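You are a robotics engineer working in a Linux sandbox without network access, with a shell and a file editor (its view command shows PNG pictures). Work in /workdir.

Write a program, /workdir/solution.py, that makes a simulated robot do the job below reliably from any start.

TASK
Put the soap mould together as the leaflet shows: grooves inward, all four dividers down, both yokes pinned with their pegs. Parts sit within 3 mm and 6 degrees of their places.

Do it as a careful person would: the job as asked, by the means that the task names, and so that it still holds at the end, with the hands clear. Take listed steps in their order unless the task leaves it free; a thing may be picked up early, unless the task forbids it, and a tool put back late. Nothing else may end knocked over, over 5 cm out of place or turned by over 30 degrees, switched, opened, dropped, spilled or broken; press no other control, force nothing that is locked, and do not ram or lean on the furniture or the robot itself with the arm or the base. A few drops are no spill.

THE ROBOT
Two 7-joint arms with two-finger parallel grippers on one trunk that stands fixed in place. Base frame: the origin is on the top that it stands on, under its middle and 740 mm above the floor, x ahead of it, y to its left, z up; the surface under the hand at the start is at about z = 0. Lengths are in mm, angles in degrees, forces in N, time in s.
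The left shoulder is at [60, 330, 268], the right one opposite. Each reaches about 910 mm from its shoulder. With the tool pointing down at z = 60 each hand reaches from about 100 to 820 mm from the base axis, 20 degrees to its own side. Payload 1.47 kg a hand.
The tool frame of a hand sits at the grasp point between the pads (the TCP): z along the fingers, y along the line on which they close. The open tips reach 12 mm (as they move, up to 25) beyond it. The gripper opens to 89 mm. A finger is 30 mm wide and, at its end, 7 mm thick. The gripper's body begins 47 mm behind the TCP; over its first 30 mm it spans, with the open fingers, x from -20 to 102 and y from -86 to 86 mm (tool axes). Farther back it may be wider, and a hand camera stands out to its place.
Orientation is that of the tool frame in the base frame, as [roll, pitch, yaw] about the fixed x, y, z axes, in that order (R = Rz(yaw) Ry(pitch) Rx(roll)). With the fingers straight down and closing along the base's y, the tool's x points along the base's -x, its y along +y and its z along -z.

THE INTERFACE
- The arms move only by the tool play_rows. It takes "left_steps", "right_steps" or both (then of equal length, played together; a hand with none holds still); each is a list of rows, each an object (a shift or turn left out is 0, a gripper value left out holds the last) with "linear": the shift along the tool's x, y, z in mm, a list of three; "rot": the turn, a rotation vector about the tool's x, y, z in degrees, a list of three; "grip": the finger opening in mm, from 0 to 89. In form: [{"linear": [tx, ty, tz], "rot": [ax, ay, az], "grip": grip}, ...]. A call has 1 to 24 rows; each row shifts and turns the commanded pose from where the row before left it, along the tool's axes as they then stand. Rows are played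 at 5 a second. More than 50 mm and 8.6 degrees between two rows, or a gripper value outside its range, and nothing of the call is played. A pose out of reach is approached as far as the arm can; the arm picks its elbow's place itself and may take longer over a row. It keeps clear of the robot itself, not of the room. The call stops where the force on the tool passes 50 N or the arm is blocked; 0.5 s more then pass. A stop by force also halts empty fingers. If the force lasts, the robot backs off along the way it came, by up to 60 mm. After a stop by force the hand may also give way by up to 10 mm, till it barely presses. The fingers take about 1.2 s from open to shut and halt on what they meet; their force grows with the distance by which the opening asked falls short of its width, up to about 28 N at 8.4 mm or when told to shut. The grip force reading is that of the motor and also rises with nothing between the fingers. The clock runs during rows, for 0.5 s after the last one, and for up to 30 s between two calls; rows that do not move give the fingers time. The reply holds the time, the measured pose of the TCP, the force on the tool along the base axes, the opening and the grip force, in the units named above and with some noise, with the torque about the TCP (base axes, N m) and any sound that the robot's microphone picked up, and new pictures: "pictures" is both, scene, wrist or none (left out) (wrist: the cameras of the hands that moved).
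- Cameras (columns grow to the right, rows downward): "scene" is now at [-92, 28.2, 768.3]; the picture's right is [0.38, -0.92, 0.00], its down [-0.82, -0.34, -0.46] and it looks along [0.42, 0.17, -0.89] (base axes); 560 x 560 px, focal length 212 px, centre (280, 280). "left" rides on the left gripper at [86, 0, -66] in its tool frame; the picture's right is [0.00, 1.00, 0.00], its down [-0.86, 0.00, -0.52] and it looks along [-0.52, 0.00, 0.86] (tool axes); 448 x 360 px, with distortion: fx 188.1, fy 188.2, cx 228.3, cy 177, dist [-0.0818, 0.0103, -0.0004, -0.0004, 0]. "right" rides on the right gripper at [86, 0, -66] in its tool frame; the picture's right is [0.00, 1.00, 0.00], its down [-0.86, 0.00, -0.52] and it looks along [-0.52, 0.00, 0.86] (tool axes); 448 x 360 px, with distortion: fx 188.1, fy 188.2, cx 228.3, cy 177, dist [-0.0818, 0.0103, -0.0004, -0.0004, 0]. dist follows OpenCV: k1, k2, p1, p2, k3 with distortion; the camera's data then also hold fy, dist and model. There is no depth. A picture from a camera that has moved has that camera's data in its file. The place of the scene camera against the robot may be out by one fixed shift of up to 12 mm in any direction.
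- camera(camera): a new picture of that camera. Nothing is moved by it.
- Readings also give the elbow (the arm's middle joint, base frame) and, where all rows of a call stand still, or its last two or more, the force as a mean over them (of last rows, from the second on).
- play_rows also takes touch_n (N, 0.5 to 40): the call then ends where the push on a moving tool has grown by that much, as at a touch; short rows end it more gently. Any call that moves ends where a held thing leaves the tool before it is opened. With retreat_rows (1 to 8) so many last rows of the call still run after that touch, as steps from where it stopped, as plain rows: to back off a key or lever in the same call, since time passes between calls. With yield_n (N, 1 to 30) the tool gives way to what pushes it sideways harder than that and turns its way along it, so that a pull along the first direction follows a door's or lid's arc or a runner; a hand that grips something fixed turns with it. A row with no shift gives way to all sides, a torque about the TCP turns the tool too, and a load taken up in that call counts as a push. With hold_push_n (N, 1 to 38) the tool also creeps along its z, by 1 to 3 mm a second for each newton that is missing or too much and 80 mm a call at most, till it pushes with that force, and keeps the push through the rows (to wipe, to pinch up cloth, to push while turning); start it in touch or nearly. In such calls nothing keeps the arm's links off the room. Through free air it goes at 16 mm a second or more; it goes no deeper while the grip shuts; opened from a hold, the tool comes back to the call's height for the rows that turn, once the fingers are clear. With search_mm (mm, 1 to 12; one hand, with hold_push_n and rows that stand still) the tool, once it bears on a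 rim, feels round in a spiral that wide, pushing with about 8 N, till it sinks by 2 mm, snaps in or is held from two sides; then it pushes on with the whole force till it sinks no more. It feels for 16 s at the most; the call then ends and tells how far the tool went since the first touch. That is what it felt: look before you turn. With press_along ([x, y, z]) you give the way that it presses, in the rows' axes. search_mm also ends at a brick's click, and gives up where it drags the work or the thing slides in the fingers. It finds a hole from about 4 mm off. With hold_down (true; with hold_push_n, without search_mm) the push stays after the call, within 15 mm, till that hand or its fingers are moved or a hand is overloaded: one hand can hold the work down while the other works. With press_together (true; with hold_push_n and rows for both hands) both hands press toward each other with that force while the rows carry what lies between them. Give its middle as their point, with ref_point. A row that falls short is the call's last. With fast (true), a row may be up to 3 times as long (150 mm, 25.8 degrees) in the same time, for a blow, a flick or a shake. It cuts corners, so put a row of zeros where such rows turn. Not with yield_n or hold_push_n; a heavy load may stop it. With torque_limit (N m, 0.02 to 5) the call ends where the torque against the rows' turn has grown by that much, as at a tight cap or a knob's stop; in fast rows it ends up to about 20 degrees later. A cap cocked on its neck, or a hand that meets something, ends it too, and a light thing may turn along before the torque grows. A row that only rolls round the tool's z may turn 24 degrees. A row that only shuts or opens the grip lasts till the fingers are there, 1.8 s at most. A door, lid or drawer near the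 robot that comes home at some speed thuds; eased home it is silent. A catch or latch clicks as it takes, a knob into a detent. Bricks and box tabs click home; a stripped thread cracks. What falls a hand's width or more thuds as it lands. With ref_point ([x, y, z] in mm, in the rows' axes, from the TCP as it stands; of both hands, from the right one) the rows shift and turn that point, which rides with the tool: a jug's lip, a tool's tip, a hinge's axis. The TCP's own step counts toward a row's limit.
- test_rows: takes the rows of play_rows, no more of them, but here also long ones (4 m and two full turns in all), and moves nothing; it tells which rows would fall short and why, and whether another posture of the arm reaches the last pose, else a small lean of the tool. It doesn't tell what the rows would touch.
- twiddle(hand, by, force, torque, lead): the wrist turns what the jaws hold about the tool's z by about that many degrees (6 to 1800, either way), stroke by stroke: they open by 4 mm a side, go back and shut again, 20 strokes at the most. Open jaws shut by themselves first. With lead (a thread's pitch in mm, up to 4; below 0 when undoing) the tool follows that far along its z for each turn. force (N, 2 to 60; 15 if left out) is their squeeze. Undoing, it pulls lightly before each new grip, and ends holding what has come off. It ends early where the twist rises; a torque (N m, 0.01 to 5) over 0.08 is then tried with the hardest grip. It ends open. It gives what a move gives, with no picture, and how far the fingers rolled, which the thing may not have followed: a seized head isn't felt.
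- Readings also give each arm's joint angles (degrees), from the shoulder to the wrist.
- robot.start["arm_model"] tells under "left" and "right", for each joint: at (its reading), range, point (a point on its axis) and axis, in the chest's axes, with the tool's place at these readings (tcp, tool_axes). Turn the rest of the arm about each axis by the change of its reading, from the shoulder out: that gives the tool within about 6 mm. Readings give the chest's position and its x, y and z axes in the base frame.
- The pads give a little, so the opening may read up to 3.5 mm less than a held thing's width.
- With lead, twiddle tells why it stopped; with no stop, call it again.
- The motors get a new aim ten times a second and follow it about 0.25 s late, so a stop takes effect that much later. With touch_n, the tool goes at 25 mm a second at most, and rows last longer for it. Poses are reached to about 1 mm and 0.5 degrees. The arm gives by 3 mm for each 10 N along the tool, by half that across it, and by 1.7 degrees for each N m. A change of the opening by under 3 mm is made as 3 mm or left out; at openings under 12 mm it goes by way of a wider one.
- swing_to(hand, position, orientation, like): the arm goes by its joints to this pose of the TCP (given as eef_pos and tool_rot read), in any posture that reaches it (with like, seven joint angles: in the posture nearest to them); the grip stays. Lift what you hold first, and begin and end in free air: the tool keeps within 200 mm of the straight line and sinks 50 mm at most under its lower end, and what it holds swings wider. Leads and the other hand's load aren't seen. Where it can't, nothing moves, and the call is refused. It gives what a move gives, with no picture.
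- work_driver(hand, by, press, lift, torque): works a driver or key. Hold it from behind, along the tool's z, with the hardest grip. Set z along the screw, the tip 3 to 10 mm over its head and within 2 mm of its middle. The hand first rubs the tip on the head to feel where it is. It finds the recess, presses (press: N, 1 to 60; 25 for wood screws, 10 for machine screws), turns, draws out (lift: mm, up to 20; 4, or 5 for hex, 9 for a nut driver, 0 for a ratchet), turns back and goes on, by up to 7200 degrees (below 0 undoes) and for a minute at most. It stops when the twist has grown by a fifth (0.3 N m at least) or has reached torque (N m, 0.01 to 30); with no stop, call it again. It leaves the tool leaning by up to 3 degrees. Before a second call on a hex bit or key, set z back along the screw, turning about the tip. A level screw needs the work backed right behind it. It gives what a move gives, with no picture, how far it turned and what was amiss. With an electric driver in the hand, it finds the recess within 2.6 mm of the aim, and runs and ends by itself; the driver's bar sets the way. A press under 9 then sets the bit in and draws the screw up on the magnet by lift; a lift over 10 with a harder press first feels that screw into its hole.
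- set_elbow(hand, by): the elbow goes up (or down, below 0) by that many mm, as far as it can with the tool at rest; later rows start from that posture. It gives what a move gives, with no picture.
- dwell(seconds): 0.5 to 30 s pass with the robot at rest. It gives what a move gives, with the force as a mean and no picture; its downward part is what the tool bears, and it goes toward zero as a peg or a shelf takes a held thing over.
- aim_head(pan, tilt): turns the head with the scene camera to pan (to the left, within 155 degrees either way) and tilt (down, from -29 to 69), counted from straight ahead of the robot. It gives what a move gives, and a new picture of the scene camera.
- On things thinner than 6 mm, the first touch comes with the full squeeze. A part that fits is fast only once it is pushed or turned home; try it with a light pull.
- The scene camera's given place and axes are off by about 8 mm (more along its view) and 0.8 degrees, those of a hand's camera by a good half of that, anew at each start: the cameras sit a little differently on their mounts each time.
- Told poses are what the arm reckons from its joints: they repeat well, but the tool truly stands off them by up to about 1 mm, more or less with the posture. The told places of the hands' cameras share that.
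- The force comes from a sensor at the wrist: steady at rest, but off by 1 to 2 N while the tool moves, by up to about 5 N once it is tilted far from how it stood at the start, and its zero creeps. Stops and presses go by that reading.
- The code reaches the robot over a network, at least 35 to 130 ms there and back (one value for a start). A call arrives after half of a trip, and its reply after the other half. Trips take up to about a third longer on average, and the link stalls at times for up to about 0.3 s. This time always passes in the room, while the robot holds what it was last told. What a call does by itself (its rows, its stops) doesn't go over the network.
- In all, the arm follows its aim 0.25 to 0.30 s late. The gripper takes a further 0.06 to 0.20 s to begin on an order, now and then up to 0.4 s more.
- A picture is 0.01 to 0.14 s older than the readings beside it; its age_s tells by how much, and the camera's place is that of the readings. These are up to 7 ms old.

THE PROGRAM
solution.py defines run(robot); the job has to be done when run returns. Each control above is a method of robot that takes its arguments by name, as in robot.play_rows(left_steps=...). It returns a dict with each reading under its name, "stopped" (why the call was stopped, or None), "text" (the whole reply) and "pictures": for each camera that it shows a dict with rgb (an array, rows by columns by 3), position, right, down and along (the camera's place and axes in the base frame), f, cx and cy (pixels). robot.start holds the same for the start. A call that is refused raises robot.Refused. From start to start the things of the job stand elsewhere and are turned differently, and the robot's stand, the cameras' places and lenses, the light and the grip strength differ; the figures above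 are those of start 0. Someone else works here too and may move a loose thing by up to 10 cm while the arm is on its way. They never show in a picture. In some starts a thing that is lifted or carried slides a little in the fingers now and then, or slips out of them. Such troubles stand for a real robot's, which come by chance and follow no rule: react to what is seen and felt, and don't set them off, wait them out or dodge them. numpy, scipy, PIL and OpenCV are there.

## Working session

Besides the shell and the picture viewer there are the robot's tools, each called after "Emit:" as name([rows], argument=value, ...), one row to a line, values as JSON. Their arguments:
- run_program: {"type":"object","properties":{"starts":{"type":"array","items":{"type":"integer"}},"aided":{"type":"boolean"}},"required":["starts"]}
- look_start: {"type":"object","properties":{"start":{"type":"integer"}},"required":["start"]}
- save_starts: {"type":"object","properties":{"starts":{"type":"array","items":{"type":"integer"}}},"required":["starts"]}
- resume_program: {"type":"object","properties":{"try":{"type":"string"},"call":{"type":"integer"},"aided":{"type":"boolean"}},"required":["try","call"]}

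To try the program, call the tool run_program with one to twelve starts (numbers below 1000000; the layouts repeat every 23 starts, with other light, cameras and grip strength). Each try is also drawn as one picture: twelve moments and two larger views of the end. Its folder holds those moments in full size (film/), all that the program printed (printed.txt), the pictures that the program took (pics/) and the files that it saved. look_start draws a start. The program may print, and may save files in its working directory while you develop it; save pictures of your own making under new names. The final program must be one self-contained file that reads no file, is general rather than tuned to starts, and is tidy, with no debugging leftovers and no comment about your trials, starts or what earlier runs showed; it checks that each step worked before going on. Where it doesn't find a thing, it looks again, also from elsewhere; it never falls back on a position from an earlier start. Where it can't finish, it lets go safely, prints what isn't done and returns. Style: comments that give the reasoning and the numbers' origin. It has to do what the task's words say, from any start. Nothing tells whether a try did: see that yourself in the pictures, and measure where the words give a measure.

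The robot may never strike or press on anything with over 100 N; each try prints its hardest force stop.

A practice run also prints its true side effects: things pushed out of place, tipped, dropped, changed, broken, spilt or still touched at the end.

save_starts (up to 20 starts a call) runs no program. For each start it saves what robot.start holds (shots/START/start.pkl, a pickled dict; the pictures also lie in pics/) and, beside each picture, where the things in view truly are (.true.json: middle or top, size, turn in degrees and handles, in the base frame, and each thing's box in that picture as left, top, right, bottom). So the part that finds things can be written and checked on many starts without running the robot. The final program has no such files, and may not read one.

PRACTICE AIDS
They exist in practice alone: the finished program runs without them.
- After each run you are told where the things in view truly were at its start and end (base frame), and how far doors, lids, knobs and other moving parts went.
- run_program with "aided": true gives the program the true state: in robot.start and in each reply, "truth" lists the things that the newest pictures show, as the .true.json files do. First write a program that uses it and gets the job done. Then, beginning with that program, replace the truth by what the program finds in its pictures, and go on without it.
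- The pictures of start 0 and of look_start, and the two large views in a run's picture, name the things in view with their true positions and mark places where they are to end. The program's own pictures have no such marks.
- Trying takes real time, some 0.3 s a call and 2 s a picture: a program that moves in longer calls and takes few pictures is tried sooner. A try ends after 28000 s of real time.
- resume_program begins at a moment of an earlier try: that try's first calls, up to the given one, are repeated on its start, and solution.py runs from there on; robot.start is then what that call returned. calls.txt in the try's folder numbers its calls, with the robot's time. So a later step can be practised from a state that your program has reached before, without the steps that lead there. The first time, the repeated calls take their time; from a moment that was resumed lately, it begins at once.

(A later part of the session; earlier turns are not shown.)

```bash
cd /workdir && cat src/00* src/10_geometry.py src/15_consts.py src/20_shapes.py 2>/dev/null
```

```text
import functools
import itertools

import cv2
import numpy as np
from scipy import ndimage
from scipy.spatial.distance import cdist
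from scipy.spatial.transform import Rotation

# ---------------------------------------------------------------- poses
# A pose is a 4 x 4 matrix. Lengths are in mm, angles in degrees, forces in N.


def pose(at=(0, 0, 0), turn=(0, 0, 0)):
    """The pose at a point, turned by a rotation vector."""
    T = np.eye(4)
    T[:3, :3] = cv2.Rodrigues(np.radians(turn))[0]
    T[:3, 3] = at
    return T


def shift(x=0.0, y=0.0, z=0.0):
    return pose((x, y, z))


def spin(x=0.0, y=0.0, z=0.0):
    return pose(turn=(x, y, z))


def inv(T):
    out = np.eye(4)
    out[:3, :3] = T[:3, :3].T
    out[:3, 3] = -T[:3, :3].T @ T[:3, 3]
    return out


def apply(T, points):
    return np.asarray(points, float) @ T[:3, :3].T + T[:3, 3]


def turn_of(R):
    return np.degrees(Rotation.from_matrix(R[:3, :3]).as_rotvec())


def offset(T, T0):
    """Shift and turn that lead from T0 to T, in the axes that both are given in."""
    return np.r_[T[:3, 3] - T0[:3, 3], turn_of(T[:3, :3] @ T0[:3, :3].T)]


def moved(T, step):
    """T shifted and turned about its own origin: the reverse of offset."""
    out = pose(T[:3, 3] + step[:3], step[3:])
    out[:3, :3] = out[:3, :3] @ T[:3, :3]
    return out


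def yaw_of(T):
    return np.degrees(np.arctan2(T[1, 0], T[0, 0]))


def wrap(angle, period=360.0):
    return (angle + period / 2) % period - period / 2


def norm(v):
    return np.linalg.norm(v, axis=-1)


def box(x, y, z):
    """An upright box as its two corners; a single number stands for -it to +it."""
    return np.array([(-r, r) if np.isscalar(r) else sorted(r) for r in (x, y, z)], float).T


def corners(b):
    return np.array(list(itertools.product(*b.T)))


def skin(b, step=15.0):
    """Points spread over a box's faces."""
    grid = np.array(list(itertools.product(
        *(np.linspace(low, high, int(np.ceil((high - low) / step)) + 1) for low, high in b.T))))
    return grid[((grid == b[0]) | (grid == b[1])).any(1)]


def box_distance(points, boxes):
    """From points to the nearest of some boxes; below zero inside one."""
    beyond = np.maximum(boxes[:, 0] - points[:, None], points[:, None] - boxes[:, 1])
    return (norm(np.maximum(beyond, 0)) + np.minimum(beyond.max(-1), 0)).min(1)


# ---------------------------------------------------------------- the robot
# Links in the arm's plane as (out, up) at zero angles, from robot.start['arm_model'].
UPPER_ARM, FOREARM, WRIST = np.array([52.5, 293.0]), np.array([-77.5, 342.5]), np.array([76.0, 247.0])
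# The hand camera in the tool frame, as told: it leans 31 degrees toward the fingers.
HAND_CAMERA = shift(86.5, 0, -66.5) @ spin(y=-31.14) @ spin(z=90)
# Likely errors, as three shifts and three turns: a camera on its mount, an arm at its told pose.
CAMERA_MOUNT = np.array([4, 4, 8, 0.35, 0.35, 0.35])
ARM_SLACK = np.array([0.35, 0.35, 0.35, 0.04, 0.04, 0.04])
EDGE_NOISE = 0.4                # pixels, on a clear edge


def tip_reach(opening):
    """How far the finger tips stand beyond the TCP: they come forward on an arc as they shut."""
    return np.interp(opening, (0, 20, 40, 60, 75, 89), (25, 24.8, 23.3, 20, 16.5, 12))


def gripper_boxes(opening):
    """The hand in the tool frame, as its camera shows it: tips, fingers, links, body."""
    tip, half = tip_reach(opening), opening / 2
    pieces = [(15, half, half + 7, tip - 17, tip), (15, half, half + 12, tip - 37, tip - 15),
              (18, half + 2, half + 22, tip - 50, tip - 35), (18, half + 2, half + 42, -50, tip - 45)]
    return np.array([box(x, (s * y0, s * y1), (z0, z1)) for x, y0, y1, z0, z1 in pieces for s in (1, -1)]
                    + [box((-20, 45), 86, (-120, -47))])


@functools.cache
def hand_skin(opening):
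    """Points on the fingers, the knuckles, the body and the camera, in the tool frame."""
    rest = [box((-22, 45), min(86, opening / 2 + 48), (-80, -47)), box(40, 52, (-170, -80)),
            box((45, 104), 25, (-105, -47))]
    return np.concatenate([skin(b) for b in (*gripper_boxes(opening)[:-1], *rest)])


class Shape:
    """A part as boxes less cut-outs, with the edges that a camera can see on it.

    Its origin is the middle of its underside, x runs along it and y through its thickness.
    """

    def __init__(self, name, colour, solids, cuts=(), rings=(), rods=()):
        self.name, self.colour, self.rods = name, colour, rods
        self.bounds = np.array([np.min(solids, (0, 1)), np.max(solids, (0, 1))])
        self.size = self.bounds[1] - self.bounds[0]
        grid = [np.unique(np.array([*solids, *cuts])[:, :, k]) for k in range(3)]
        mids = np.stack(np.meshgrid(*[(g[1:] + g[:-1]) / 2 for g in grid], indexing='ij'), -1)
        full = np.zeros(mids.shape[:3], bool)
        for blocks, value in ((solids, True), (cuts, False)):
            for b in blocks:
                full[((mids > b[0]) & (mids < b[1])).all(-1)] = value
        self.boxes = self._merge_cells(grid, full)
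        self.hull = np.array(solids)
        self.rests = [np.eye(4)]
        edges = [] if rods else self._find_edges(grid, full)
        for x, y, z, radius in rings:
            a = np.linspace(0, 2 * np.pi, 13)
            # The chords' middles, where they are sampled, lie on the circle.
            r = radius / np.cos(a[1] / 2)
            rim = np.c_[x + r * np.cos(a), y + r * np.sin(a), np.full(13, z)]
            edges += list(zip(rim[:-1], rim[1:]))
        self.edges = np.array(edges)

    @staticmethod
    def _merge_cells(grid, full):
        left, boxes = full.copy(), []
        while left.any():
            lo = np.argwhere(left)[0]
            hi = lo + 1
            for k in (2, 1, 0):
                while hi[k] < full.shape[k]:
                    hi[k] += 1
                    if not full[tuple(map(slice, lo, hi))].all():
                        hi[k] -= 1
                        break
            left[tuple(map(slice, lo, hi))] = False
            boxes.append([[g[i] for g, i in zip(grid, end)] for end in (lo, hi)])
        return np.array(boxes)

    @staticmethod
    def _find_edges(grid, full):
        """A grid line is an edge where one or three of the four cells round it are filled."""
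        edges = []
        for k in range(3):
            a, b = (k + 1) % 3, (k + 2) % 3
            f = np.pad(full.transpose(k, a, b), 1).astype(int)
            odd = (f[:, 1:, 1:] + f[:, :-1, 1:] + f[:, 1:, :-1] + f[:, :-1, :-1]) % 2
            for i, j in np.argwhere(odd.any(0)):
                for run in np.flatnonzero(np.diff(odd[:, i, j])).reshape(-1, 2):
                    ends = np.zeros((2, 3))
                    ends[:, k], ends[:, a], ends[:, b] = grid[k][run], grid[a][i], grid[b][j]
                    edges.append(ends)
        return edges

    def edges_from(self, eye):
        """The edges, with the outlines of the round pieces as they show from a point."""
        edges = list(self.edges)
        for radius, z0, z1 in self.rods:
            a = np.arctan2(eye[1], eye[0])
            half = np.arccos(radius / max(norm(eye[:2]), radius))
            for b in (a - half, a + half):
                edges.append([[radius * np.cos(b), radius * np.sin(b), z] for z in (z0, z1)])
        return np.array(edges)


# ---------------------------------------------------------------- the kit
# Sizes come from fitting these shapes to close-up pictures; the play is 0.5 to 1 mm a side.
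POCKET_Y, POCKET_FLOOR, BASE_TOP, RIM = 45.5, 11.0, 20.0, 77.0
END_X, DIVIDER_X = (-104.2, 104.2), (-58.5, -19.5, 19.5, 58.5)
HOLDER_X, HOLDER_FLOOR = (-105, -55, -5, 45), 4.0
YOKE_LEGS, PEG_SHANK = 16.0, 30.0

BASE = Shape('mould base', 'red', [box(150, 72, (0, BASE_TOP))],
             [box(130.5, (y - 8.5, y + 8.5), (POCKET_FLOOR, BASE_TOP)) for y in (-POCKET_Y, POCKET_Y)])
# The grooves face -y.
SIDE = Shape('grooved side', 'ochre', [box(130, 8, (0, 66))],
             [box((x - half, x + half), (-8, -2.9), (0, 66))
              for places, half in ((END_X, 9.75), (DIVIDER_X, 3.25)) for x in places])
END = Shape('end block', 'red', [box(41.5, 9, (0, 56.5))], rings=[(0, 0, 56.5, 4.4)])
DIVIDER = Shape('divider', 'green', [box(41.6, 2.5, (0, 56)), box(15.7, 2.5, (56, 76))])
YOKE = Shape('yoke', 'blue', [box(68, 10, (0, 30))], [box(54, 10, (0, YOKE_LEGS))], rings=[(0, 0, 30, 4.4)])
PEG = Shape('peg', 'red', [box(2.3, 2.3, (0, PEG_SHANK)), box(6.3, 6.3, (PEG_SHANK, 49))],
            rings=[(0, 0, PEG_SHANK, 9), (0, 0, 45.7, 9)], rods=[(3.3, 2, PEG_SHANK), (9, PEG_SHANK, 45.7)])
HOLDER = Shape('divider holder', 'green', [box(130, 50, (0, 18))], rings=[(105, y, 18, 4.6) for y in (-25, 25)])
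PEG.rests.append(shift(z=9) @ spin(y=90) @ shift(z=-25))
```

```bash
cd /workdir && cat src/30_fit.py
```

```text
# ---------------------------------------------------------------- pictures
class Camera:
    """What has been learnt about how a camera truly sits on its mount."""

    def __init__(self):
        self.error = np.zeros(6)                # shift and turn, in the camera's own axes
        self.table_hue = np.zeros(2)


class View:
    """A picture, the pose it was taken from, and the hand in it."""

    def __init__(self, picture, camera, hand, opening=89.0):
        self.camera, self.hand, self.opening = camera, hand, opening
        self.rgb = picture['rgb'].astype(np.float32)
        axes = np.array([picture[k] for k in ('right', 'down', 'along')], float).T
        self.told = pose(picture['position'], turn_of(axes))
        self.tool = self.told @ inv(HAND_CAMERA)
        self.focal = np.array([picture['f'], picture['fy']])
        self.centre = np.array([picture['cx'], picture['cy']]) - 0.5   # told from the pixels' corner
        self.dist = picture['dist']
        self.slack = np.zeros(6)                # how far the arm stood off its told pose

    @property
    def eye(self):
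        error = self.camera.error + self.slack
        return self.told @ pose(error[:3], error[3:])

    @property
    def true_tool(self):
        return self.eye @ inv(HAND_CAMERA @ pose(self.camera.error[:3], self.camera.error[3:]))

    def as_told(self, T):
        """What the arm's readings would be with the tool truly at a pose near this one."""
        return self.tool @ inv(self.true_tool) @ T

    def pixels(self, q):
        """Where points, given in the camera's axes, show in the picture."""
        k1, k2, p1, p2 = self.dist[:4]
        depth = np.maximum(q[..., 2], 1e-3)
        x, y = np.clip(q[..., 0] / depth, -4, 4), np.clip(q[..., 1] / depth, -4, 4)
        r2 = x * x + y * y
        d = 1 + k1 * r2 + k2 * r2 * r2
        u = x * d + 2 * p1 * x * y + p2 * (r2 + 2 * x * x)
        v = y * d + 2 * p2 * x * y + p1 * (r2 + 2 * y * y)
        return np.stack([u, v], -1) * self.focal + self.centre

    def project(self, points):
        return self.pixels(apply(inv(self.eye), points))

    def inside(self, uv, margin=3):
        h, w = self.rgb.shape[:2]
        return ((uv > margin) & (uv < (w - 1 - margin, h - 1 - margin))).all(-1)

    def shows(self, points):
        """The points' pixels, and which of them are in the picture and not behind the hand."""
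        q = apply(inv(self.eye), points)
        uv = self.pixels(q)
        ok = self.inside(uv) & (q[..., 2] > 15)
        return uv, ok & (sample(self.hand_mask, uv) == 0)

    def outline(self, T, boxes, grow):
        """The pixels that the boxes cover."""
        mask = np.zeros(self.rgb.shape[:2], np.uint8)
        blend = np.linspace(0, 1, 7)[:, None, None, None]
        for b in boxes:
            q = apply(inv(self.eye) @ T, corners(b))
            q = (q[:, None] * blend + q * (1 - blend)).reshape(-1, 3)
            q = q[q[:, 2] > 0.4 * norm(q[:, :2])]
            if len(q) > 2:
                cv2.fillConvexPoly(mask, cv2.convexHull(np.rint(self.pixels(q)).astype(np.int32)), 255)
        return cv2.dilate(mask, np.ones((2 * grow + 1, 2 * grow + 1), np.uint8))

    def hand_mask(self):
        return self.outline(self.tool, gripper_boxes(self.opening), 4)

    def hue(self):
        """Red against green and green against blue, which shade leaves much the same."""
        log = np.log(cv2.GaussianBlur(self.rgb, (0, 0), 1.0) + 3)
        return log[..., :2] - log[..., 1:]

    def colours(self):
        """How much each pixel looks like each material, judged against the table's hue."""
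        a, b = np.moveaxis(self.hue - self.camera.table_hue, -1, 0).astype(np.float32)
        red = ramp(a - 0.42 * b, 0.04, 0.10)
        return {'red': red,
                'ochre': ramp(a, 0.05, 0.11) * ramp(b, 0.06, 0.16) * (1 - red),
                'green': ramp(-a, 0.10, 0.18) * ramp(b - a, 0.0, 0.08),
                'blue': ramp(-b, 0.36, 0.48),
                'table': ramp(np.abs(a - 0.3 * b), 0.06, 0.03) * ramp(np.abs(b - 0.05), 0.2, 0.13)}

    def blockers(self):
        fat = gripper_boxes(self.opening) + np.array([[-1.2], [1.2]])
        return [(self.tool, fat)]


def ramp(value, zero, one):
    return np.clip((value - zero) / (one - zero), 0, 1)


def sample(image, uv):
    flat = uv.reshape(-1, 2).astype(np.float32)
    count = len(flat)
    flat = np.pad(flat, ((0, 1024 - count % 1024), (0, 0))).reshape(-1, 1024, 2)
    out = cv2.remap(image, flat, None, cv2.INTER_LINEAR, borderMode=cv2.BORDER_REPLICATE)
    return out.reshape(-1, *image.shape[2:])[:count].reshape(*uv.shape[:-1], *image.shape[2:])


def hidden(eye, points, blockers):
    """Which points lie behind one of the boxes, as seen from the eye."""
    out = np.zeros(len(points), bool)
    for T, boxes in blockers:
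        back = inv(T)
        start = apply(back, eye)
        ray = (apply(back, points) - start)[:, None] + 1e-9
        # The boxes are shrunk a little so that they do not hide their own edges.
        t0, t1 = (boxes[:, 0] + 0.05 - start) / ray, (boxes[:, 1] - 0.05 - start) / ray
        enter, leave = np.minimum(t0, t1).max(-1), np.maximum(t0, t1).min(-1)
        out |= ((enter < leave) & (enter < 1) & (enter > 0)).any(-1)
    return out


# ---------------------------------------------------------------- fitting shapes to pictures
class Body:
    """A thing with a pose: on the table (no parent), on another body, or in a hand."""

    def __init__(self, shape, T, sigma, parent=None):
        self.shape = shape
        self.put(T, sigma, parent)

    def put(self, T, sigma, parent=None):
        """Expect it at T, to within sigma (three shifts, three turns), in its parent's axes."""
        self.T, self.expected, self.sigma, self.parent = T, T, np.array(sigma, float), parent

    def frame(self, view=None):
        if self.parent is None:
            return np.eye(4)
        if isinstance(self.parent, Body):
            return self.parent.world(view)
        return view.true_tool

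    def world(self, view=None):
        return self.frame(view) @ self.T

    @property
    def root(self):
        return self.parent.root if isinstance(self.parent, Body) else self


class Edges:
    """Points on a body's edges that a view shows, and where the picture has those edges."""

    def __init__(self, view, body, blockers, step=7.0):
        self.view, self.body = view, body
        T = body.world(view)
        to_camera = inv(view.eye) @ T
        ends = body.shape.edges_from(inv(to_camera)[:3, 3])
        lengths = norm(ends[:, 1] - ends[:, 0])
        # Cut the edges into pieces of about `step` pixels at their nearest.
        nearest = np.maximum(norm(apply(to_camera, ends.mean(1))) - lengths / 4, 50)
        counts = np.ceil(lengths * view.focal[0] / nearest / step).astype(int)
        edge = np.repeat(np.arange(len(ends)), counts)
        along = np.concatenate([(np.arange(n) + 0.5) / n for n in counts])
        run = (ends[:, 1] - ends[:, 0])[edge]
        points = ends[edge, 0] + run * along[:, None]
        piece = run / counts[edge, None]
        uv = view.pixels(apply(to_camera, points))
        span = (view.pixels(apply(to_camera, points + piece / 2)) - uv) * 2
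        keep = view.inside(uv) & (apply(to_camera, points)[:, 2] > 15) & (norm(span) > 0.8)
        keep[keep] = ~hidden(view.eye[:3, 3], apply(T, points[keep]), blockers)
        self.points, self.uv, self.span, self.edge = points[keep], uv[keep], span[keep], edge[keep]
        self.along = along[keep]
        self.length = norm(self.span)
        self.normal = self.span[:, ::-1] * (1, -1) / self.length[:, None]

    def gaps(self, others):
        """Pixels from each point to the next edge beside it."""
        uv, normal, length = (np.concatenate([getattr(e, k) for e in others])
                              for k in ('uv', 'normal', 'length'))
        own = np.concatenate([e.edge if e is self else -np.ones(len(e.edge)) for e in others])
        tangent = self.span / self.length[:, None]
        across = np.abs(self.normal @ uv.T - (self.normal * self.uv).sum(1)[:, None])
        along = np.abs(tangent @ uv.T - (tangent * self.uv).sum(1)[:, None])
        beside = ((along < length / 2 + 0.2) & (np.abs(self.normal @ normal.T) > 0.8)
                  & (self.edge[:, None] != own))
        return np.where(beside, across, 99).min(1, initial=99)

    def measure(self, reach, others):
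        """Look up to `reach` pixels to both sides for the clearest change of colour."""
        steps = np.arange(-2 * reach - 3, 2 * reach + 3.5) / 2
        uv = (self.uv[:, None, None] + self.normal[:, None, None] * steps[:, None, None]
              + self.span[:, None, None] * np.linspace(-0.35, 0.35, 5)[:, None])
        profile = sample(self.view.rgb, uv).mean(2)
        level = profile.mean((1, 2))[:, None] + 25
        change = profile[:, 3:] + profile[:, 2:-1] - profile[:, 1:-2] - profile[:, :-3]
        steps = steps[:-3] + 0.75
        # Shadows change the brightness only, so a change of hue counts for more.
        hue = profile.mean(1, keepdims=True) + 1
        hue /= norm(hue)[..., None]
        bright = (change * hue).sum(-1)
        strength = np.sqrt(bright ** 2 + 4 * norm(change - bright[..., None] * hue) ** 2) / level
        mid = strength[:, 1:-1]
        peaks = np.where((mid >= strength[:, :-2]) & (mid >= strength[:, 2:]), mid, 0)
        rank = np.minimum(peaks, 0.4 + peaks / 10) * np.exp(-(steps[1:-1] / reach) ** 2)
        rows, best = np.arange(len(rank)), rank.argmax(1)
        a, b, c = (strength[rows, best + k] for k in range(3))
        self.found = steps[best + 1] + np.clip((a - c) / (a - 2 * b + c - 1e-9), -1, 1) / 4
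        self.peaks, self.strength = peaks, peaks[rows, best]
        # Edges under 3 pixels apart blur into each other; faint ones drown in the grain.
        self.apart = np.clip((self.gaps(others) - 1.5) / 2, 0.03, 1)
        self.weight = (self.apart * np.clip(self.length / 6, 0, 1)
                       * np.clip((self.strength - 0.08) / 0.3, 0, 1))

    def residual(self):
        q = apply(inv(self.view.eye) @ self.body.world(self.view), self.points)
        return ((self.view.pixels(q) - self.uv) * self.normal).sum(1) - self.found, q


def trace(view, bodies, scenery, reach):
    blockers = view.blockers() + [(b.world(view), b.shape.boxes) for b in {*bodies, *scenery}]
    traces = [e for e in (Edges(view, b, blockers) for b in bodies) if len(e.uv)]
    for e in traces:
        e.measure(reach, traces)
    return traces


def fit(views, shown, scenery=(), reaches=(4, 3, 2, 2), calibrate=False, only=None):
    """Move the bodies till their edges lie on the pictures' edges (robust Gauss-Newton).

    With `calibrate` the cameras' mounts are fitted too; with `only`, nothing moves but that body
    and what it carries. Returns the edges as last measured.
    """
    bodies = [only] if only else shown
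    cameras = list({v.camera: 0 for v in views}) if calibrate else []
    loose = [] if only else views
    sigma = np.concatenate([b.sigma for b in bodies] + [CAMERA_MOUNT for _ in cameras]
                           + [ARM_SLACK for _ in loose])
    slots = {key: 6 * k + np.arange(6) for k, key in enumerate([*bodies, *cameras, *loose])}
    traces = []
    for reach in reaches:
        traces = [e for view in views for e in trace(view, shown, scenery, reach)]
        for cut in (1.5 * reach, reach, 0.6 * reach):
            state = np.concatenate([offset(b.T, b.expected) for b in bodies]
                                   + [c.error for c in cameras] + [v.slack for v in loose])
            H, g = np.diag(sigma ** -2.0), state / sigma ** 2
            for e in traces:
                r, q = e.residual()
                columns, J = jacobian(e, q, slots)
                w = e.weight * np.clip(1 - (r / cut) ** 2, 0, 1) ** 2 / EDGE_NOISE ** 2
                H[np.ix_(columns, columns)] += J.T @ (J * w[:, None])
                g[columns] += J.T @ (r * w)
            step = -np.linalg.solve(H, g)
            for b in bodies:
                b.T = moved(b.T, step[slots[b]])
            for c in cameras:
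                c.error = c.error + step[slots[c]]
            for v in loose:
                v.slack = v.slack + step[slots[v]]
    spread = np.sqrt(np.diag(np.linalg.inv(H)))
    for key in [*bodies, *cameras]:
        key.spread = spread[slots[key]]
    return traces


def jacobian(e, q, slots):
    """How the edge points' residuals change with the unknowns that they depend on."""
    view = e.view
    here = view.pixels(q)
    slope = np.stack([((view.pixels(q + d) - here) * e.normal).sum(1) / 0.01
                      for d in np.eye(3) * 0.01], 1)
    blocks, body, eye = {}, e.body, inv(view.eye)
    while isinstance(body, Body):
        frame = eye @ body.frame(view)
        arm = q - apply(frame, body.T[:3, 3])
        blocks[body] = np.c_[slope @ frame[:3, :3], np.radians(np.cross(arm, slope)) @ frame[:3, :3]]
        body = body.parent
    blocks[view.camera] = -np.c_[slope, np.radians(np.cross(q, slope))]
    if body is None:
        blocks[view] = blocks[view.camera]
    keys = [k for k in blocks if k in slots]
    return np.concatenate([slots[k] for k in keys]), np.hstack([blocks[k] for k in keys])


def sweep(views, body, shown, scenery, reach=14):
    """Try a grid of poses in the body's three loosest ways, and leave it where most edges match.

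    The fine fit only finds the nearest edge, which may be the wrong one of several side by side.
    """
    traces = [e for view in views for e in trace(view, shown, scenery, reach)]
    if not traces:
        return
    ways = np.argsort(body.sigma)[3:]
    J = np.concatenate([jacobian(e, e.residual()[1], {body: np.arange(6)})[1][:, ways] for e in traces])
    weight = np.concatenate([e.apart * np.minimum(e.length, 6) for e in traces])
    peaks = np.concatenate([ramp(e.peaks, 0.08, 0.4) for e in traces])
    peaks = np.pad(cv2.dilate(peaks, np.ones((1, 3), np.uint8)), ((0, 0), (1, 1)))
    peaks = cv2.GaussianBlur(peaks, (5, 1), 0.8)
    rows = np.flatnonzero(weight > 1)
    rows = rows[::len(rows) // 500 + 1]
    # About one pixel from step to step, out to one and a half sigma.
    spans = 1.5 * body.sigma[ways]
    counts = np.clip(spans * np.percentile(np.abs(J), 90, axis=0), 1, 12).astype(int)
    steps = np.array(list(itertools.product(*(np.linspace(-s, s, 2 * n + 1) for s, n in zip(spans, counts)))))
    columns = np.clip(np.rint(2 * steps @ J[rows].T + (peaks.shape[1] - 1) / 2), 0, peaks.shape[1] - 1)
    score = peaks[rows, columns.astype(int)] @ weight[rows]
    step = np.zeros(6)
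    step[ways] = steps[np.argmax((score + 1) * (1 - 0.03 * norm(steps / spans)))]
    body.T = moved(body.T, step)
```

```bash
cd /workdir && cat src/35_find.py
```

```text
# ---------------------------------------------------------------- finding things
ON_TABLE = (8, 8, 0.1, 0.03, 0.03, 8)           # a thing that rests there can only slide and turn
IN_HOLDER = (0.5, 0.5, 0.1, 0.7, 0.1, 0.5)
CELL = 3.0                                      # mm; a little more than a survey picture's pixel


def first_calibration(views):
    """Place a camera roughly by its own open fingers, and learn the table's hue in it."""
    camera = views[0].camera
    grey = cv2.GaussianBlur(np.mean([v.rgb for v in views], (0, 3)), (0, 0), 1.0)
    half, tip, t = views[0].opening / 2, tip_reach(views[0].opening), np.linspace(0.15, 0.85, 6)[:, None]
    # The finger's edges that stand against the background, each with the way into the finger.
    rims = [((15, half + 1, tip), (15, half + 7, tip), (-1, 0, -1)),
            ((15, half, tip), (-15, half, tip), (0, 1, -1)),
            ((-15, half, tip), (-15, half, tip - 30), (1, 1, 0)),
            ((15, half + 7, tip), (15, half + 7, tip - 15), (-1, -1, 0))]
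    pairs = np.array([[(a + t * np.subtract(b, a) + k * np.array(inward)) * (1, s, 1)
                       for a, b, inward in rims for s in (1, -1)] for k in (0.8, -0.8)])
    q = apply(inv(HAND_CAMERA), pairs.reshape(2, -1, 3))
    across = np.arange(-14, 14.1)
    shifts = np.array(list(itertools.product(across, across, 2 * across)))
    inner, outer = (sample(np.log(grey + 5), views[0].pixels(side - shifts[:, None])) for side in q)
    # The true fingers are a little rounder than these rims, which the constant makes up for.
    camera.error[:3] = shifts[np.minimum(outer - inner, 0.6).mean(1).argmax()] + (0.3, 0.8, -2.8)
    # Between the arms and before the leaflet, most of what shows is bare table.
    spots = np.array(list(itertools.product(range(130, 480, 10), range(-370, 500, 10), [0])))
    camera.table_hue = np.median(np.concatenate(
        [sample(v.hue, uv[ok]) for v in views for uv, ok in [v.shows(spots)]]), 0)


def lattice(low, high, cell):
    return np.stack(np.meshgrid(*(np.arange(a, b, cell) for a, b in zip(low, high)), indexing='ij'), -1)


def at_height(xy, height):
    return np.concatenate([xy, np.full_like(xy[..., :1], height)], -1)


class Room:
    """The table's extent, and where on it stand big things that are no part of the kit."""
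    LOW, HIGH, CELL = np.array([-200.0, -1200.0]), np.array([1000.0, 1400.0]), 6.0

    def __init__(self, views, known=()):
        xy = lattice(self.LOW, self.HIGH, self.CELL)
        points = at_height(xy, 0)
        bare = np.zeros(xy.shape[:2], bool)
        for view in views:
            uv, ok = view.shows(points)
            wood = cv2.erode(cv2.medianBlur(view.colours['table'], 5), np.ones((3, 3), np.uint8))
            bare |= ok & (sample(wood, uv) > 0.5) & (norm(points - view.eye[:3, 3]) < 800)
        # Specks of the table's colour turn up elsewhere too; the table is the one wide patch.
        wide = ndimage.binary_opening(bare, iterations=5)
        patches = ndimage.label(ndimage.binary_dilation(wide, iterations=7))[0] * wide
        table = patches == np.bincount(patches[wide]).argmax()
        self.low, self.high = xy[table].min(0), xy[table].max(0)
        self.wall = self.high[1] + 30           # it runs along the table's left edge
        free = table | (bare & ndimage.binary_dilation(table, iterations=5))
        for body in known:
            local = apply(inv(body.world()), points)
            free |= (np.abs(local[..., :2]) < body.shape.size[:2] / 2 + 10).all(-1)
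        # What is left on the far half, and is over 120 mm across, is the leaflet or the pot.
        cores = (ndimage.distance_transform_edt(~free) * self.CELL > 60) & (xy[..., 0] > 450)
        taken = ~free & (ndimage.distance_transform_edt(~cores) * self.CELL < 85) & (xy[..., 1] > self.low[1])
        space = ndimage.distance_transform_edt(~taken) - ndimage.distance_transform_edt(taken)
        self.space = (space * self.CELL).astype(np.float32)

    def space_at(self, xy):
        """The distance from points on the table to the nearest such thing; below zero within one."""
        return sample(self.space, ((xy - self.LOW) / self.CELL)[..., ::-1])

    def distance(self, points):
        """From points in the air. The pot is 130 mm high; the leaflet, 265, leans back by a half."""
        z = points[:, 2]
        xy = points[:, :2] - np.outer(np.where(z > 140, 0.45 * z, 0), (1, 0))
        return np.maximum(self.space_at(xy), z - 270)


class Chart:
    """The table, or a square of it, on which the pictures are laid over one another."""

    def __init__(self, views, room, middle=(0, 0), half=np.inf):
        self.views, self.room = views, room
        self.xy = lattice(np.maximum(room.low, np.subtract(middle, half)),
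                          np.minimum(room.high, np.add(middle, half)), CELL)
        self.allowed = room.space_at(self.xy) > -5

    def share(self, colour, heights, known):
        """How much each cell has that colour at all these heights, leaving out what known things cover."""
        points = np.array([at_height(self.xy, h) for h in heights])
        total, weight = np.zeros((2, *points.shape[:3]), np.float32)
        for view in self.views:
            uv, ok = view.shows(points)
            covered = np.zeros(view.rgb.shape[:2], np.uint8)
            for body in known:
                covered |= view.outline(body.world(view), body.shape.boxes, 2)
            # The floor is red too, so rays that pass the table's edge tell nothing.
            eye = view.eye[:3, 3]
            ends = (eye + (points - eye) * eye[2] / (eye[2] - points[..., 2:]))[..., :2]
            ok &= ((ends > self.room.low + 12) & (ends < self.room.high - 12)).all(-1)
            w = (ok & (sample(covered, uv) == 0)) * (400 / norm(points - eye)) ** 2
            total += w * sample(view.colours[colour], uv)
            weight += w
        return (total / (weight + 0.05)).min(0)

    def candidates(self, shape, rest, known, count):
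        """The likeliest poses for a shape lying as in `rest`: its colour inside, another around."""
        extent = apply(rest, corners(shape.bounds))
        half, middle = np.ptp(extent, axis=0)[:2] / 2, extent.mean(0)
        # Only a cell right under the thing has its colour at both the foot and the top of its bulk.
        bulk = apply(rest, max(shape.boxes, key=lambda b: np.prod(b[1] - b[0])))[:, 2]
        share = self.share(shape.colour, np.interp((0.15, 0.85), (0, 1), bulk), known)
        span = CELL * int((norm(half) + 30) / CELL)
        grid = lattice((-span, -span), (span + 1, span + 1), CELL)
        yaws = np.arange(0, 180, np.clip(300 / half.max(), 2, 30))
        scores = []
        for yaw in yaws:
            beyond = (np.abs(grid @ spin(z=yaw)[:2, :2]) - half).max(-1)
            inside, around = ramp(beyond, 1, -2), ramp(np.abs(beyond - 9), 9, 6)
            kernel = inside / inside.sum() - around / around.sum()
            scores.append(cv2.filter2D(share, -1, kernel.astype(np.float32), borderType=cv2.BORDER_CONSTANT))
        best, turn = np.max(scores, 0) * self.allowed, np.argmax(scores, 0)
        for _ in range(count):
            if best.max() < 0.1:
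                return
            cell = np.unravel_index(best.argmax(), best.shape)
            for half_turn in (0, 180):
                yield pose((*self.xy[cell], 0), (0, 0, yaws[turn[cell]] + half_turn)) @ shift(*-middle[:2]) @ rest
            best[norm(self.xy - self.xy[cell]) < max(20, half.max() / 2)] = 0


def agreement(traces):
    """The share of the edges' length along which the pictures do have an edge."""
    hit = total = 0.0
    for e in traces:
        weight = e.apart * np.minimum(e.length, 6)
        hit += (weight * ramp(e.strength, 0.08, 0.25) * ramp(np.abs(e.residual()[0]), 1.0, 0.5)).sum()
        total += weight.sum()
    return hit / (total + 10)


def likeness(views, body, scenery):
    """How much the pictures have the body's colour where they should show it."""
    grid = np.array(list(itertools.product((0.15, 0.5, 0.85), repeat=3)))
    boxes = body.shape.boxes
    points = (boxes[:, :1] + grid * (boxes[:, 1:] - boxes[:, :1])).reshape(-1, 3)
    volume = np.repeat(np.prod(boxes[:, 1] - boxes[:, 0], 1), len(grid))
    hit = total = 0.0
    for view in views:
        world = apply(body.world(view), points)
        uv, ok = view.shows(world)
        ok &= ~hidden(view.eye[:3, 3], world, [(b.world(view), b.shape.boxes) for b in scenery if b is not body])
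        weight = ok * volume / volume.sum() * (400 / norm(world - view.eye[:3, 3])) ** 2
        hit += (weight * sample(view.colours[body.shape.colour], uv)).sum()
        total += weight.sum()
    return hit / (total + 0.02)


def family(body, bodies):
    """A body and all that rests on it."""
    return [body] + [b for b in bodies if b.root is body and b is not body]


def settle(views, body, bodies):
    """Fit one body with what it carries, and say from 0 to 1 how well the pictures match it."""
    sweep(views, body, family(body, bodies), bodies)
    traces = fit(views, family(body, bodies), bodies, (3, 2), only=body)
    return agreement(traces) * np.sqrt(likeness(views, body, bodies))


def search(chart, body, bodies, count=3):
    """Try the body where it was and at the likeliest places; leave it at the best, and return that match."""
    others = [b for b in bodies if b.root is not body]
    best = 0.0, body.T
    for T in [body.T, *(T for rest in body.shape.rests for T in chart.candidates(body.shape, rest, others, count))]:
        body.put(T, ON_TABLE)
        best = max(best, (settle(chart.views, body, bodies), body.T), key=lambda b: b[0])
    body.put(best[1], ON_TABLE)
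    return best[0]
```

```bash
cd /workdir && cat src/40_arm.py src/50_bench.py
```

```text
# ---------------------------------------------------------------- the arms
class Trouble(Exception):
    """A step did not work out; the text says how."""


def upright(at, heading):
    """The tool pointing down at a point, its camera looking along the heading."""
    return pose(at, (0, 0, heading)) @ spin(y=180)


class Arm:
    def __init__(self, robot, name, readings):
        self.robot, self.name, self.readings = robot, name, readings
        self.side = 1 if name == 'left' else -1
        model = readings['arm_model'][name]
        self.points = np.array(model['point']) + readings['chest position']
        self.axes, self.zero, self.limits = (np.array(model[k]) for k in ('axis', 'at', 'range'))
        self.tool = pose(np.add(model['tcp'], readings['chest position']),
                         turn_of(np.transpose(model['tool_axes'])))
        self.shoulder = self.points[1]
        self.camera = Camera()
        self.aim = self.pose                    # rows add up from the commanded pose
        self.load = None                        # the body in the fingers
        self.berths = []                        # postures to wait in while the other arm works

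    @property
    def pose(self):
        T = pose(self.readings[self.name + '_eef_pos'])
        T[:3, :3] = Rotation.from_euler('xyz', self.readings[self.name + '_tool_rot'], True).as_matrix()
        return T

    @property
    def force(self):
        return np.array(self.readings[self.name + '_ft_force'])

    @property
    def opening(self):
        return self.readings[self.name + '_gripper_width']

    @property
    def joints(self):
        return np.array(self.readings[self.name + '_joint angles'])

    def chain(self, joints):
        """The tool's pose, and the joints' points and axes, at these joint angles."""
        T, points, axes = np.eye(4), [], []
        for point, axis, change in zip(self.points, self.axes, joints - self.zero):
            points.append(apply(T, point))
            axes.append(T[:3, :3] @ axis)
            link = pose(turn=axis * change)
            link[:3, 3] = point - link[:3, :3] @ point
            T = T @ link
        return T @ self.tool, np.array(points), np.array(axes)

    def posture(self, T):
        """Joint angles for a pose with the elbow straight up; None if it is out of reach."""
        # Start from the triangle of upper arm and forearm, as if the tool pointed straight down.
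        x, y, z = apply(T, (0, 0, -WRIST[1])) - self.shoulder
        azimuth = np.degrees(np.arctan2(y, x))
        wrist = np.array([np.hypot(x, y) - WRIST[0], z])
        a, b = norm(UPPER_ARM), norm(FOREARM)
        d = np.clip(norm(wrist), 100, a + b - 10)
        lean = lambda v: np.degrees(np.arctan2(*v))
        opposite = lambda p, q, r: np.degrees(np.arccos((p * p + q * q - r * r) / (2 * p * q)))
        j2 = lean(wrist) - opposite(a, d, b) - lean(UPPER_ARM)
        j4 = 180 - opposite(a, b, d) + lean(UPPER_ARM) - lean(FOREARM)
        j7 = self.side * wrap(yaw_of(T) - azimuth)
        joints = np.array([-self.side * azimuth, j2, 0, j4, 0, 180 - j2 - j4, j7])
        # Newton's method does the rest; a degree counts as much as 5 mm.
        scale = np.repeat((1, 5), 3)
        for _ in range(15):
            here, points, axes = self.chain(joints)
            error = offset(T, here) * scale
            if norm(error) < 0.5:
                joints = wrap(joints)
                # The arm is straight with the fourth joint at 23 degrees, and steers badly near that.
                return joints if self.leeway(joints).min() > 1 and joints[3] > 40 else None
            J = (np.c_[np.radians(np.cross(axes, here[:3, 3] - points)), axes] * scale).T
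            J[:, 2] = 0
            step = J.T @ np.linalg.solve(J @ J.T + 0.01 * np.eye(6), error)
            joints = joints + step * min(1, 30 / np.abs(step).max())
        return None

    def leeway(self, joints):
        return np.minimum(joints - self.limits[:, 0], self.limits[:, 1] - joints)

    def limbs(self, joints):
        """Wrist, forearm, upper arm and the shoulder's housing as balls: centres and radii."""
        tool, points, axes = self.chain(joints)
        knots = [apply(tool, (0, 0, -170)), apply(tool, (0, 0, -WRIST[1])), points[5], points[3], points[1]]
        steps = np.r_[0, 0.5, 1, 1.5, np.linspace(2, 4, 13)]
        centres = np.transpose([np.interp(steps, range(5), k) for k in np.transpose(knots)])
        housing = points[1] - self.side * 60 * axes[1] + np.outer((0, 0.3), points[3] - points[1])
        return np.r_[centres, housing], np.r_[np.interp(steps, range(5), (45, 48, 55, 72, 72)), 73, 73]

    def falls_short(self, poses):
        """Whether the robot would refuse to follow these poses, for its joints' or its own body's sake."""
        steps = [inv(a) @ b for a, b in zip([self.aim, *poses], poses)]
        rows = [{'linear': step[:3, 3].tolist(), 'rot': turn_of(step).tolist()} for step in steps]
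        return 'fall short' in self.robot.test_rows(**{self.name + '_steps': rows})['text']

    def raised(self, T, height, radii=(0, np.inf)):
        """The pose lifted to at least that height, and drawn to within these radii of the shoulder."""
        out, way = T.copy(), T[:2, 3] - self.shoulder[:2]
        out[:3, 3] = *(self.shoulder[:2] + way / norm(way) * np.clip(norm(way), *radii)), max(T[2, 3], height)
        return out

    def note(self, reply):
        self.readings.update(reply)
        if reply['stopped']:
            self.aim = self.pose
        return reply['stopped']

    def swing(self, joints):
        """Go to a posture by the joints, which also undoes any drift of the elbow."""
        T = self.chain(joints)[0]
        angles = Rotation.from_matrix(T[:3, :3]).as_euler('xyz', True)
        reply = self.robot.swing_to(hand=self.name, position=T[:3, 3].tolist(),
                                    orientation=angles.tolist(), like=joints.tolist())
        self.aim = T
        return self.note(reply)

    def play(self, poses, grip=None, **options):
        """Play one row for each pose. Returns why the call was stopped, if it was."""
        for first in range(0, len(poses), 24):
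            rows = []
            for T in poses[first:first + 24]:
                step = inv(self.aim) @ T
                rows.append({'linear': step[:3, 3].tolist(), 'rot': turn_of(step).tolist()})
                self.aim = T
            if grip is not None:
                rows[0]['grip'] = float(grip)
            stopped = self.note(self.robot.play_rows(**{self.name + '_steps': rows}, **options))
            if stopped:
                return stopped
        return None

    def line(self, T, step=30.0, start=None):
        """The poses on the straight way to T."""
        start = self.aim if start is None else start
        way = offset(T, start)
        count = max(1, int(np.ceil(max(norm(way[:3]) / step, norm(way[3:]) / 6))))
        return [moved(start, way * k / count) for k in range(1, count + 1)]

    def move(self, T, step=30.0, **options):
        return self.play(self.line(T, step), **options)

    def lift(self, by, step=30.0, **options):
        return self.move(shift(z=by) @ self.aim, step, **options)

    def grip(self, opening):
        self.note(self.robot.play_rows(**{self.name + '_steps': [{'grip': float(opening)}]}))

    def look(self):
        picture = self.robot.camera(camera=self.name)['pictures'][self.name]
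        return View(picture, self.camera, self.name, self.opening)


# ---------------------------------------------------------------- getting about
MATCH = 0.42            # true things match their pictures by 0.5 to 0.9, look-alikes by less than 0.35
SURVEY_HEIGHT = 340.0   # clear of the leaflet, and low enough for a peg to cover several pixels
HOVER = 70.0            # the TCP over its grasp for a close look: the thing is then mid-picture


class Bench:
    """What is known of the table, and safe ways for the arms over it."""

    def __init__(self, robot):
        readings = dict(robot.start)
        self.arms = [Arm(robot, name, readings) for name in ('left', 'right')]
        self.bodies, self.room = [], None

    def other(self, arm):
        return self.arms[arm is self.arms[0]]

    @property
    def resting(self):
        """All the bodies that are not in a hand."""
        return [b for b in self.bodies if not isinstance(b.parent, str)]

    def gaps(self, arm, joints, opening, load=None, without=None, berths=None):
        """How near a posture comes to the furniture, the other arm, table, wall, posts and each thing.

        The other arm counts as standing in the best of the given berths, or else as it stands.
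        """
        hand, points, radii = self.bulk(arm, joints, opening, load)
        other = self.other(arm)

        def post(xy, radius, height):
            return np.maximum(norm(points[:, :2] - xy) - radius, points[:, 2] - height) - radii

        # The posts' radii hold the margin that the robot itself keeps from them. An arm's upper part
        # stands on its own post, so only hand and wrist count against that.
        gaps = [self.room.distance(points) - radii,
                np.max([self.gap_to(other, berth, points, radii) for berth in berths or [other.joints]]),
                hand[:, 2], self.room.wall - points[:, 1] - radii, post((0, 0), 40, 800),
                post(other.shoulder[:2], 70, 300), post(arm.shoulder[:2], 70, 300)[:len(hand) + 3]]
        gaps += [box_distance(apply(inv(b.world()), hand), b.shape.hull) for b in self.resting if b is not without]
        return np.array([g.min() for g in gaps])

    @staticmethod
    def bulk(arm, joints, opening, load=None):
        """Points on the hand and its load; then these and the limbs together, as balls."""
        tool = arm.chain(joints)[0]
        hand = apply(tool, hand_skin(round(opening)))
        if load:
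            hand = np.r_[hand, apply(tool @ load.T, skin(load.shape.bounds))]
        centres, radii = arm.limbs(joints)
        return hand, np.r_[hand, centres], np.r_[np.zeros(len(hand)), radii]

    @staticmethod
    def gap_to(arm, joints, points, radii):
        centres, sizes = arm.limbs(joints)
        hand = apply(arm.chain(joints)[0], [(0, 0, -20), (20, 0, -100)])
        centres, sizes = np.r_[centres, hand], np.r_[sizes, 140 if arm.load else 90, 90]
        return (cdist(points, centres) - sizes - radii[:, None]).min()

    def strain(self, arm, T, opening, without=None, above=HOVER):
        """How awkward it is to come down to a pose; infinite where the hand can't."""
        total = 0.0
        for joints in (arm.posture(shift(z=z) @ T) for z in (0, above)):
            if joints is None:
                return np.inf
            furniture, *others = self.gaps(arm, joints, opening, None, without, self.other(arm).berths)
            # The furniture's outline is drawn generously, so the hand may overlap it a little.
            if furniture < -45 or min(others) < 0 or arm.leeway(joints)[6] < 6:
                return np.inf
            total += (np.exp(-furniture / 20) + np.exp(-np.array(others) / 12).sum()
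                      + np.exp(-arm.leeway(joints) / 8).sum() + np.exp((40 - joints[3]) / 15))
        return total

    def route(self, arm, goal):
        """Poses and postures that lead to a goal: up, across by the first roomy way, and over the goal."""
        def over(T, height):
            within_reach = (arm.raised(T, height, (0, radius)) for radius in range(800, 400, -25))
            return next((T for T in within_reach if arm.posture(T) is not None), T)

        best = -np.inf, None
        for height, radii in itertools.product((215, 280, 350), ((0, 800), (280, 500), (330, 400), (230, 260))):
            start, end = over(arm.aim, height), over(goal, height)
            stops = [start, arm.raised(start, height, radii), arm.raised(end, height, radii), end]
            postures = [arm.posture(T) for T in stops]
            if any(p is None for p in postures):
                continue
            way = np.concatenate([np.linspace(a, b, int(np.abs(b - a).max() / 7) + 2)
                                  for a, b in zip(postures, postures[1:])])
            gaps = np.array([self.gaps(arm, joints, arm.opening, arm.load) for joints in way])
            # Both ends are given, so the way between need be no freer than they are.
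            spare = (gaps.min(0) - np.minimum(gaps[[0, -1]].min(0) - 1, 25)).min()
            best = max(best, (spare, (stops, postures)), key=lambda b: b[0])
            if spare >= 0:
                break
        if best[0] < -15:
            raise Trouble(f'the {arm.name} arm has no free way')
        return best[1]

    def travel(self, arm, goal):
        """Take the hand to a pose in free air, with the other arm out of the way."""
        other, joints = self.other(arm), arm.posture(goal)
        if joints is None:
            raise Trouble(f'the {arm.name} arm does not reach there')
        points, radii = self.bulk(arm, joints, arm.opening)[1:]
        berth = max(other.berths, key=lambda b: min(self.gap_to(other, b, points, radii), 70))
        if np.abs(other.joints - berth).max() > 5:
            self.go(other, other.chain(berth)[0])
        self.go(arm, goal)

    def go(self, arm, goal):
        stops, postures = self.route(arm, goal)
        stopped = norm(offset(stops[0], arm.aim)) > 3 and arm.move(stops[0])
        for a, b in zip(postures, postures[1:]):
            # A swing keeps near its chord, so a wide one is made in pieces.
            for joints in np.linspace(a, b, int(abs(b[0] - a[0]) / 70) + 2)[1:]:
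                stopped = stopped or np.abs(b - a).max() > 0.5 and arm.swing(joints)
        stopped = stopped or norm(offset(goal, arm.aim)) > 0.5 and arm.move(goal, 20)
        if stopped:
            raise Trouble(f'the {arm.name} arm was stopped on its way: {stopped}')

    def choose_berths(self):
        """An arm waits with its upper arm upright, best as far round to its own side as the wall allows."""
        for arm in self.arms:
            arm.berths = []
            for azimuth in arm.side * np.arange(80, -21, -10):
                at = apply(spin(z=azimuth), (430, 0, 0)) + (*arm.shoulder[:2], 400)
                joints = arm.posture(upright(at, azimuth + 180))
                _, points, radii = self.bulk(arm, joints, 89)
                if (self.room.wall - points[:, 1] - radii).min() > 30:
                    arm.berths.append(joints)
            arm.berths = arm.berths[:7:3]

    def look_at(self, xy, earlier=(), height=SURVEY_HEIGHT):
        """A picture of a spot on the table, from a side other than those of the earlier views."""
        options = []
        for arm, heading, back in itertools.product(self.arms, range(0, 360, 30), (0.25, 0.6)):
            ahead = apply(spin(z=heading), (1, 0, 0))
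            T = upright(np.r_[xy, height] - ahead * back * height, heading)
            joints = arm.posture(T)
            if not arm.load and joints is not None and self.gaps(arm, joints, 89, berths=self.other(arm).berths[:1]).min() > 25:
                eye = (T @ HAND_CAMERA)[:3, 3]
                seen = sum(np.exp(-norm(eye - v.eye[:3, 3]) / 150) for v in earlier)
                options.append((seen + back + np.exp(-arm.leeway(joints)[6] / 20), arm, T))
        if not options:
            return []
        _, arm, T = min(options, key=lambda o: o[0])
        self.travel(arm, T)
        if arm.opening < 85:
            arm.grip(89)
        return [arm.look()]

    def first_views(self):
        """Four pictures with each hand, from poses that are safe wherever the wall is."""
        views = []
        for arm in self.arms:
            arm.move(arm.raised(arm.aim, SURVEY_HEIGHT), grip=89)
        spots = ((440, 380, 180), (440, 110, 180), (330, 140, 90), (340, 330, -90))
        postures = {arm: [arm.posture(upright((x, arm.side * y, SURVEY_HEIGHT), arm.side * heading))
                          for x, y, heading in spots] for arm in self.arms}
        for arm in self.arms:
            arm.swing(postures[arm][0])
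        for arm in self.arms:
            own = [arm.look()]
            for joints in postures[arm][1:]:
                arm.swing(joints)
                own.append(arm.look())
            first_calibration(own)
            views += own
        return views

    def find(self, body, views, middle=(0, 0), half=np.inf):
        """Find a body in the views, taking more of them from other sides till it shows."""
        low, high = np.maximum(self.room.low, np.subtract(middle, half)), np.minimum(self.room.high, np.add(middle, half))
        spots = [middle] * 2 if half < np.inf else [(x, y) for y in np.linspace(low[1] + 200, high[1] - 200, 4) for x in (150, 380)]
        for _ in range(3):
            if views:
                match = search(Chart(views, self.room, middle, half), body, self.resting)
                log('find', body.shape.name, match, body.T[:3, 3], yaw_of(body.T))  #DBG
                if match > MATCH:
                    return
            for xy in spots:
                views += self.look_at(xy, views)
        if half == np.inf:
            raise Trouble(f'the {body.shape.name} is not to be found')
        self.find(body, views)
```

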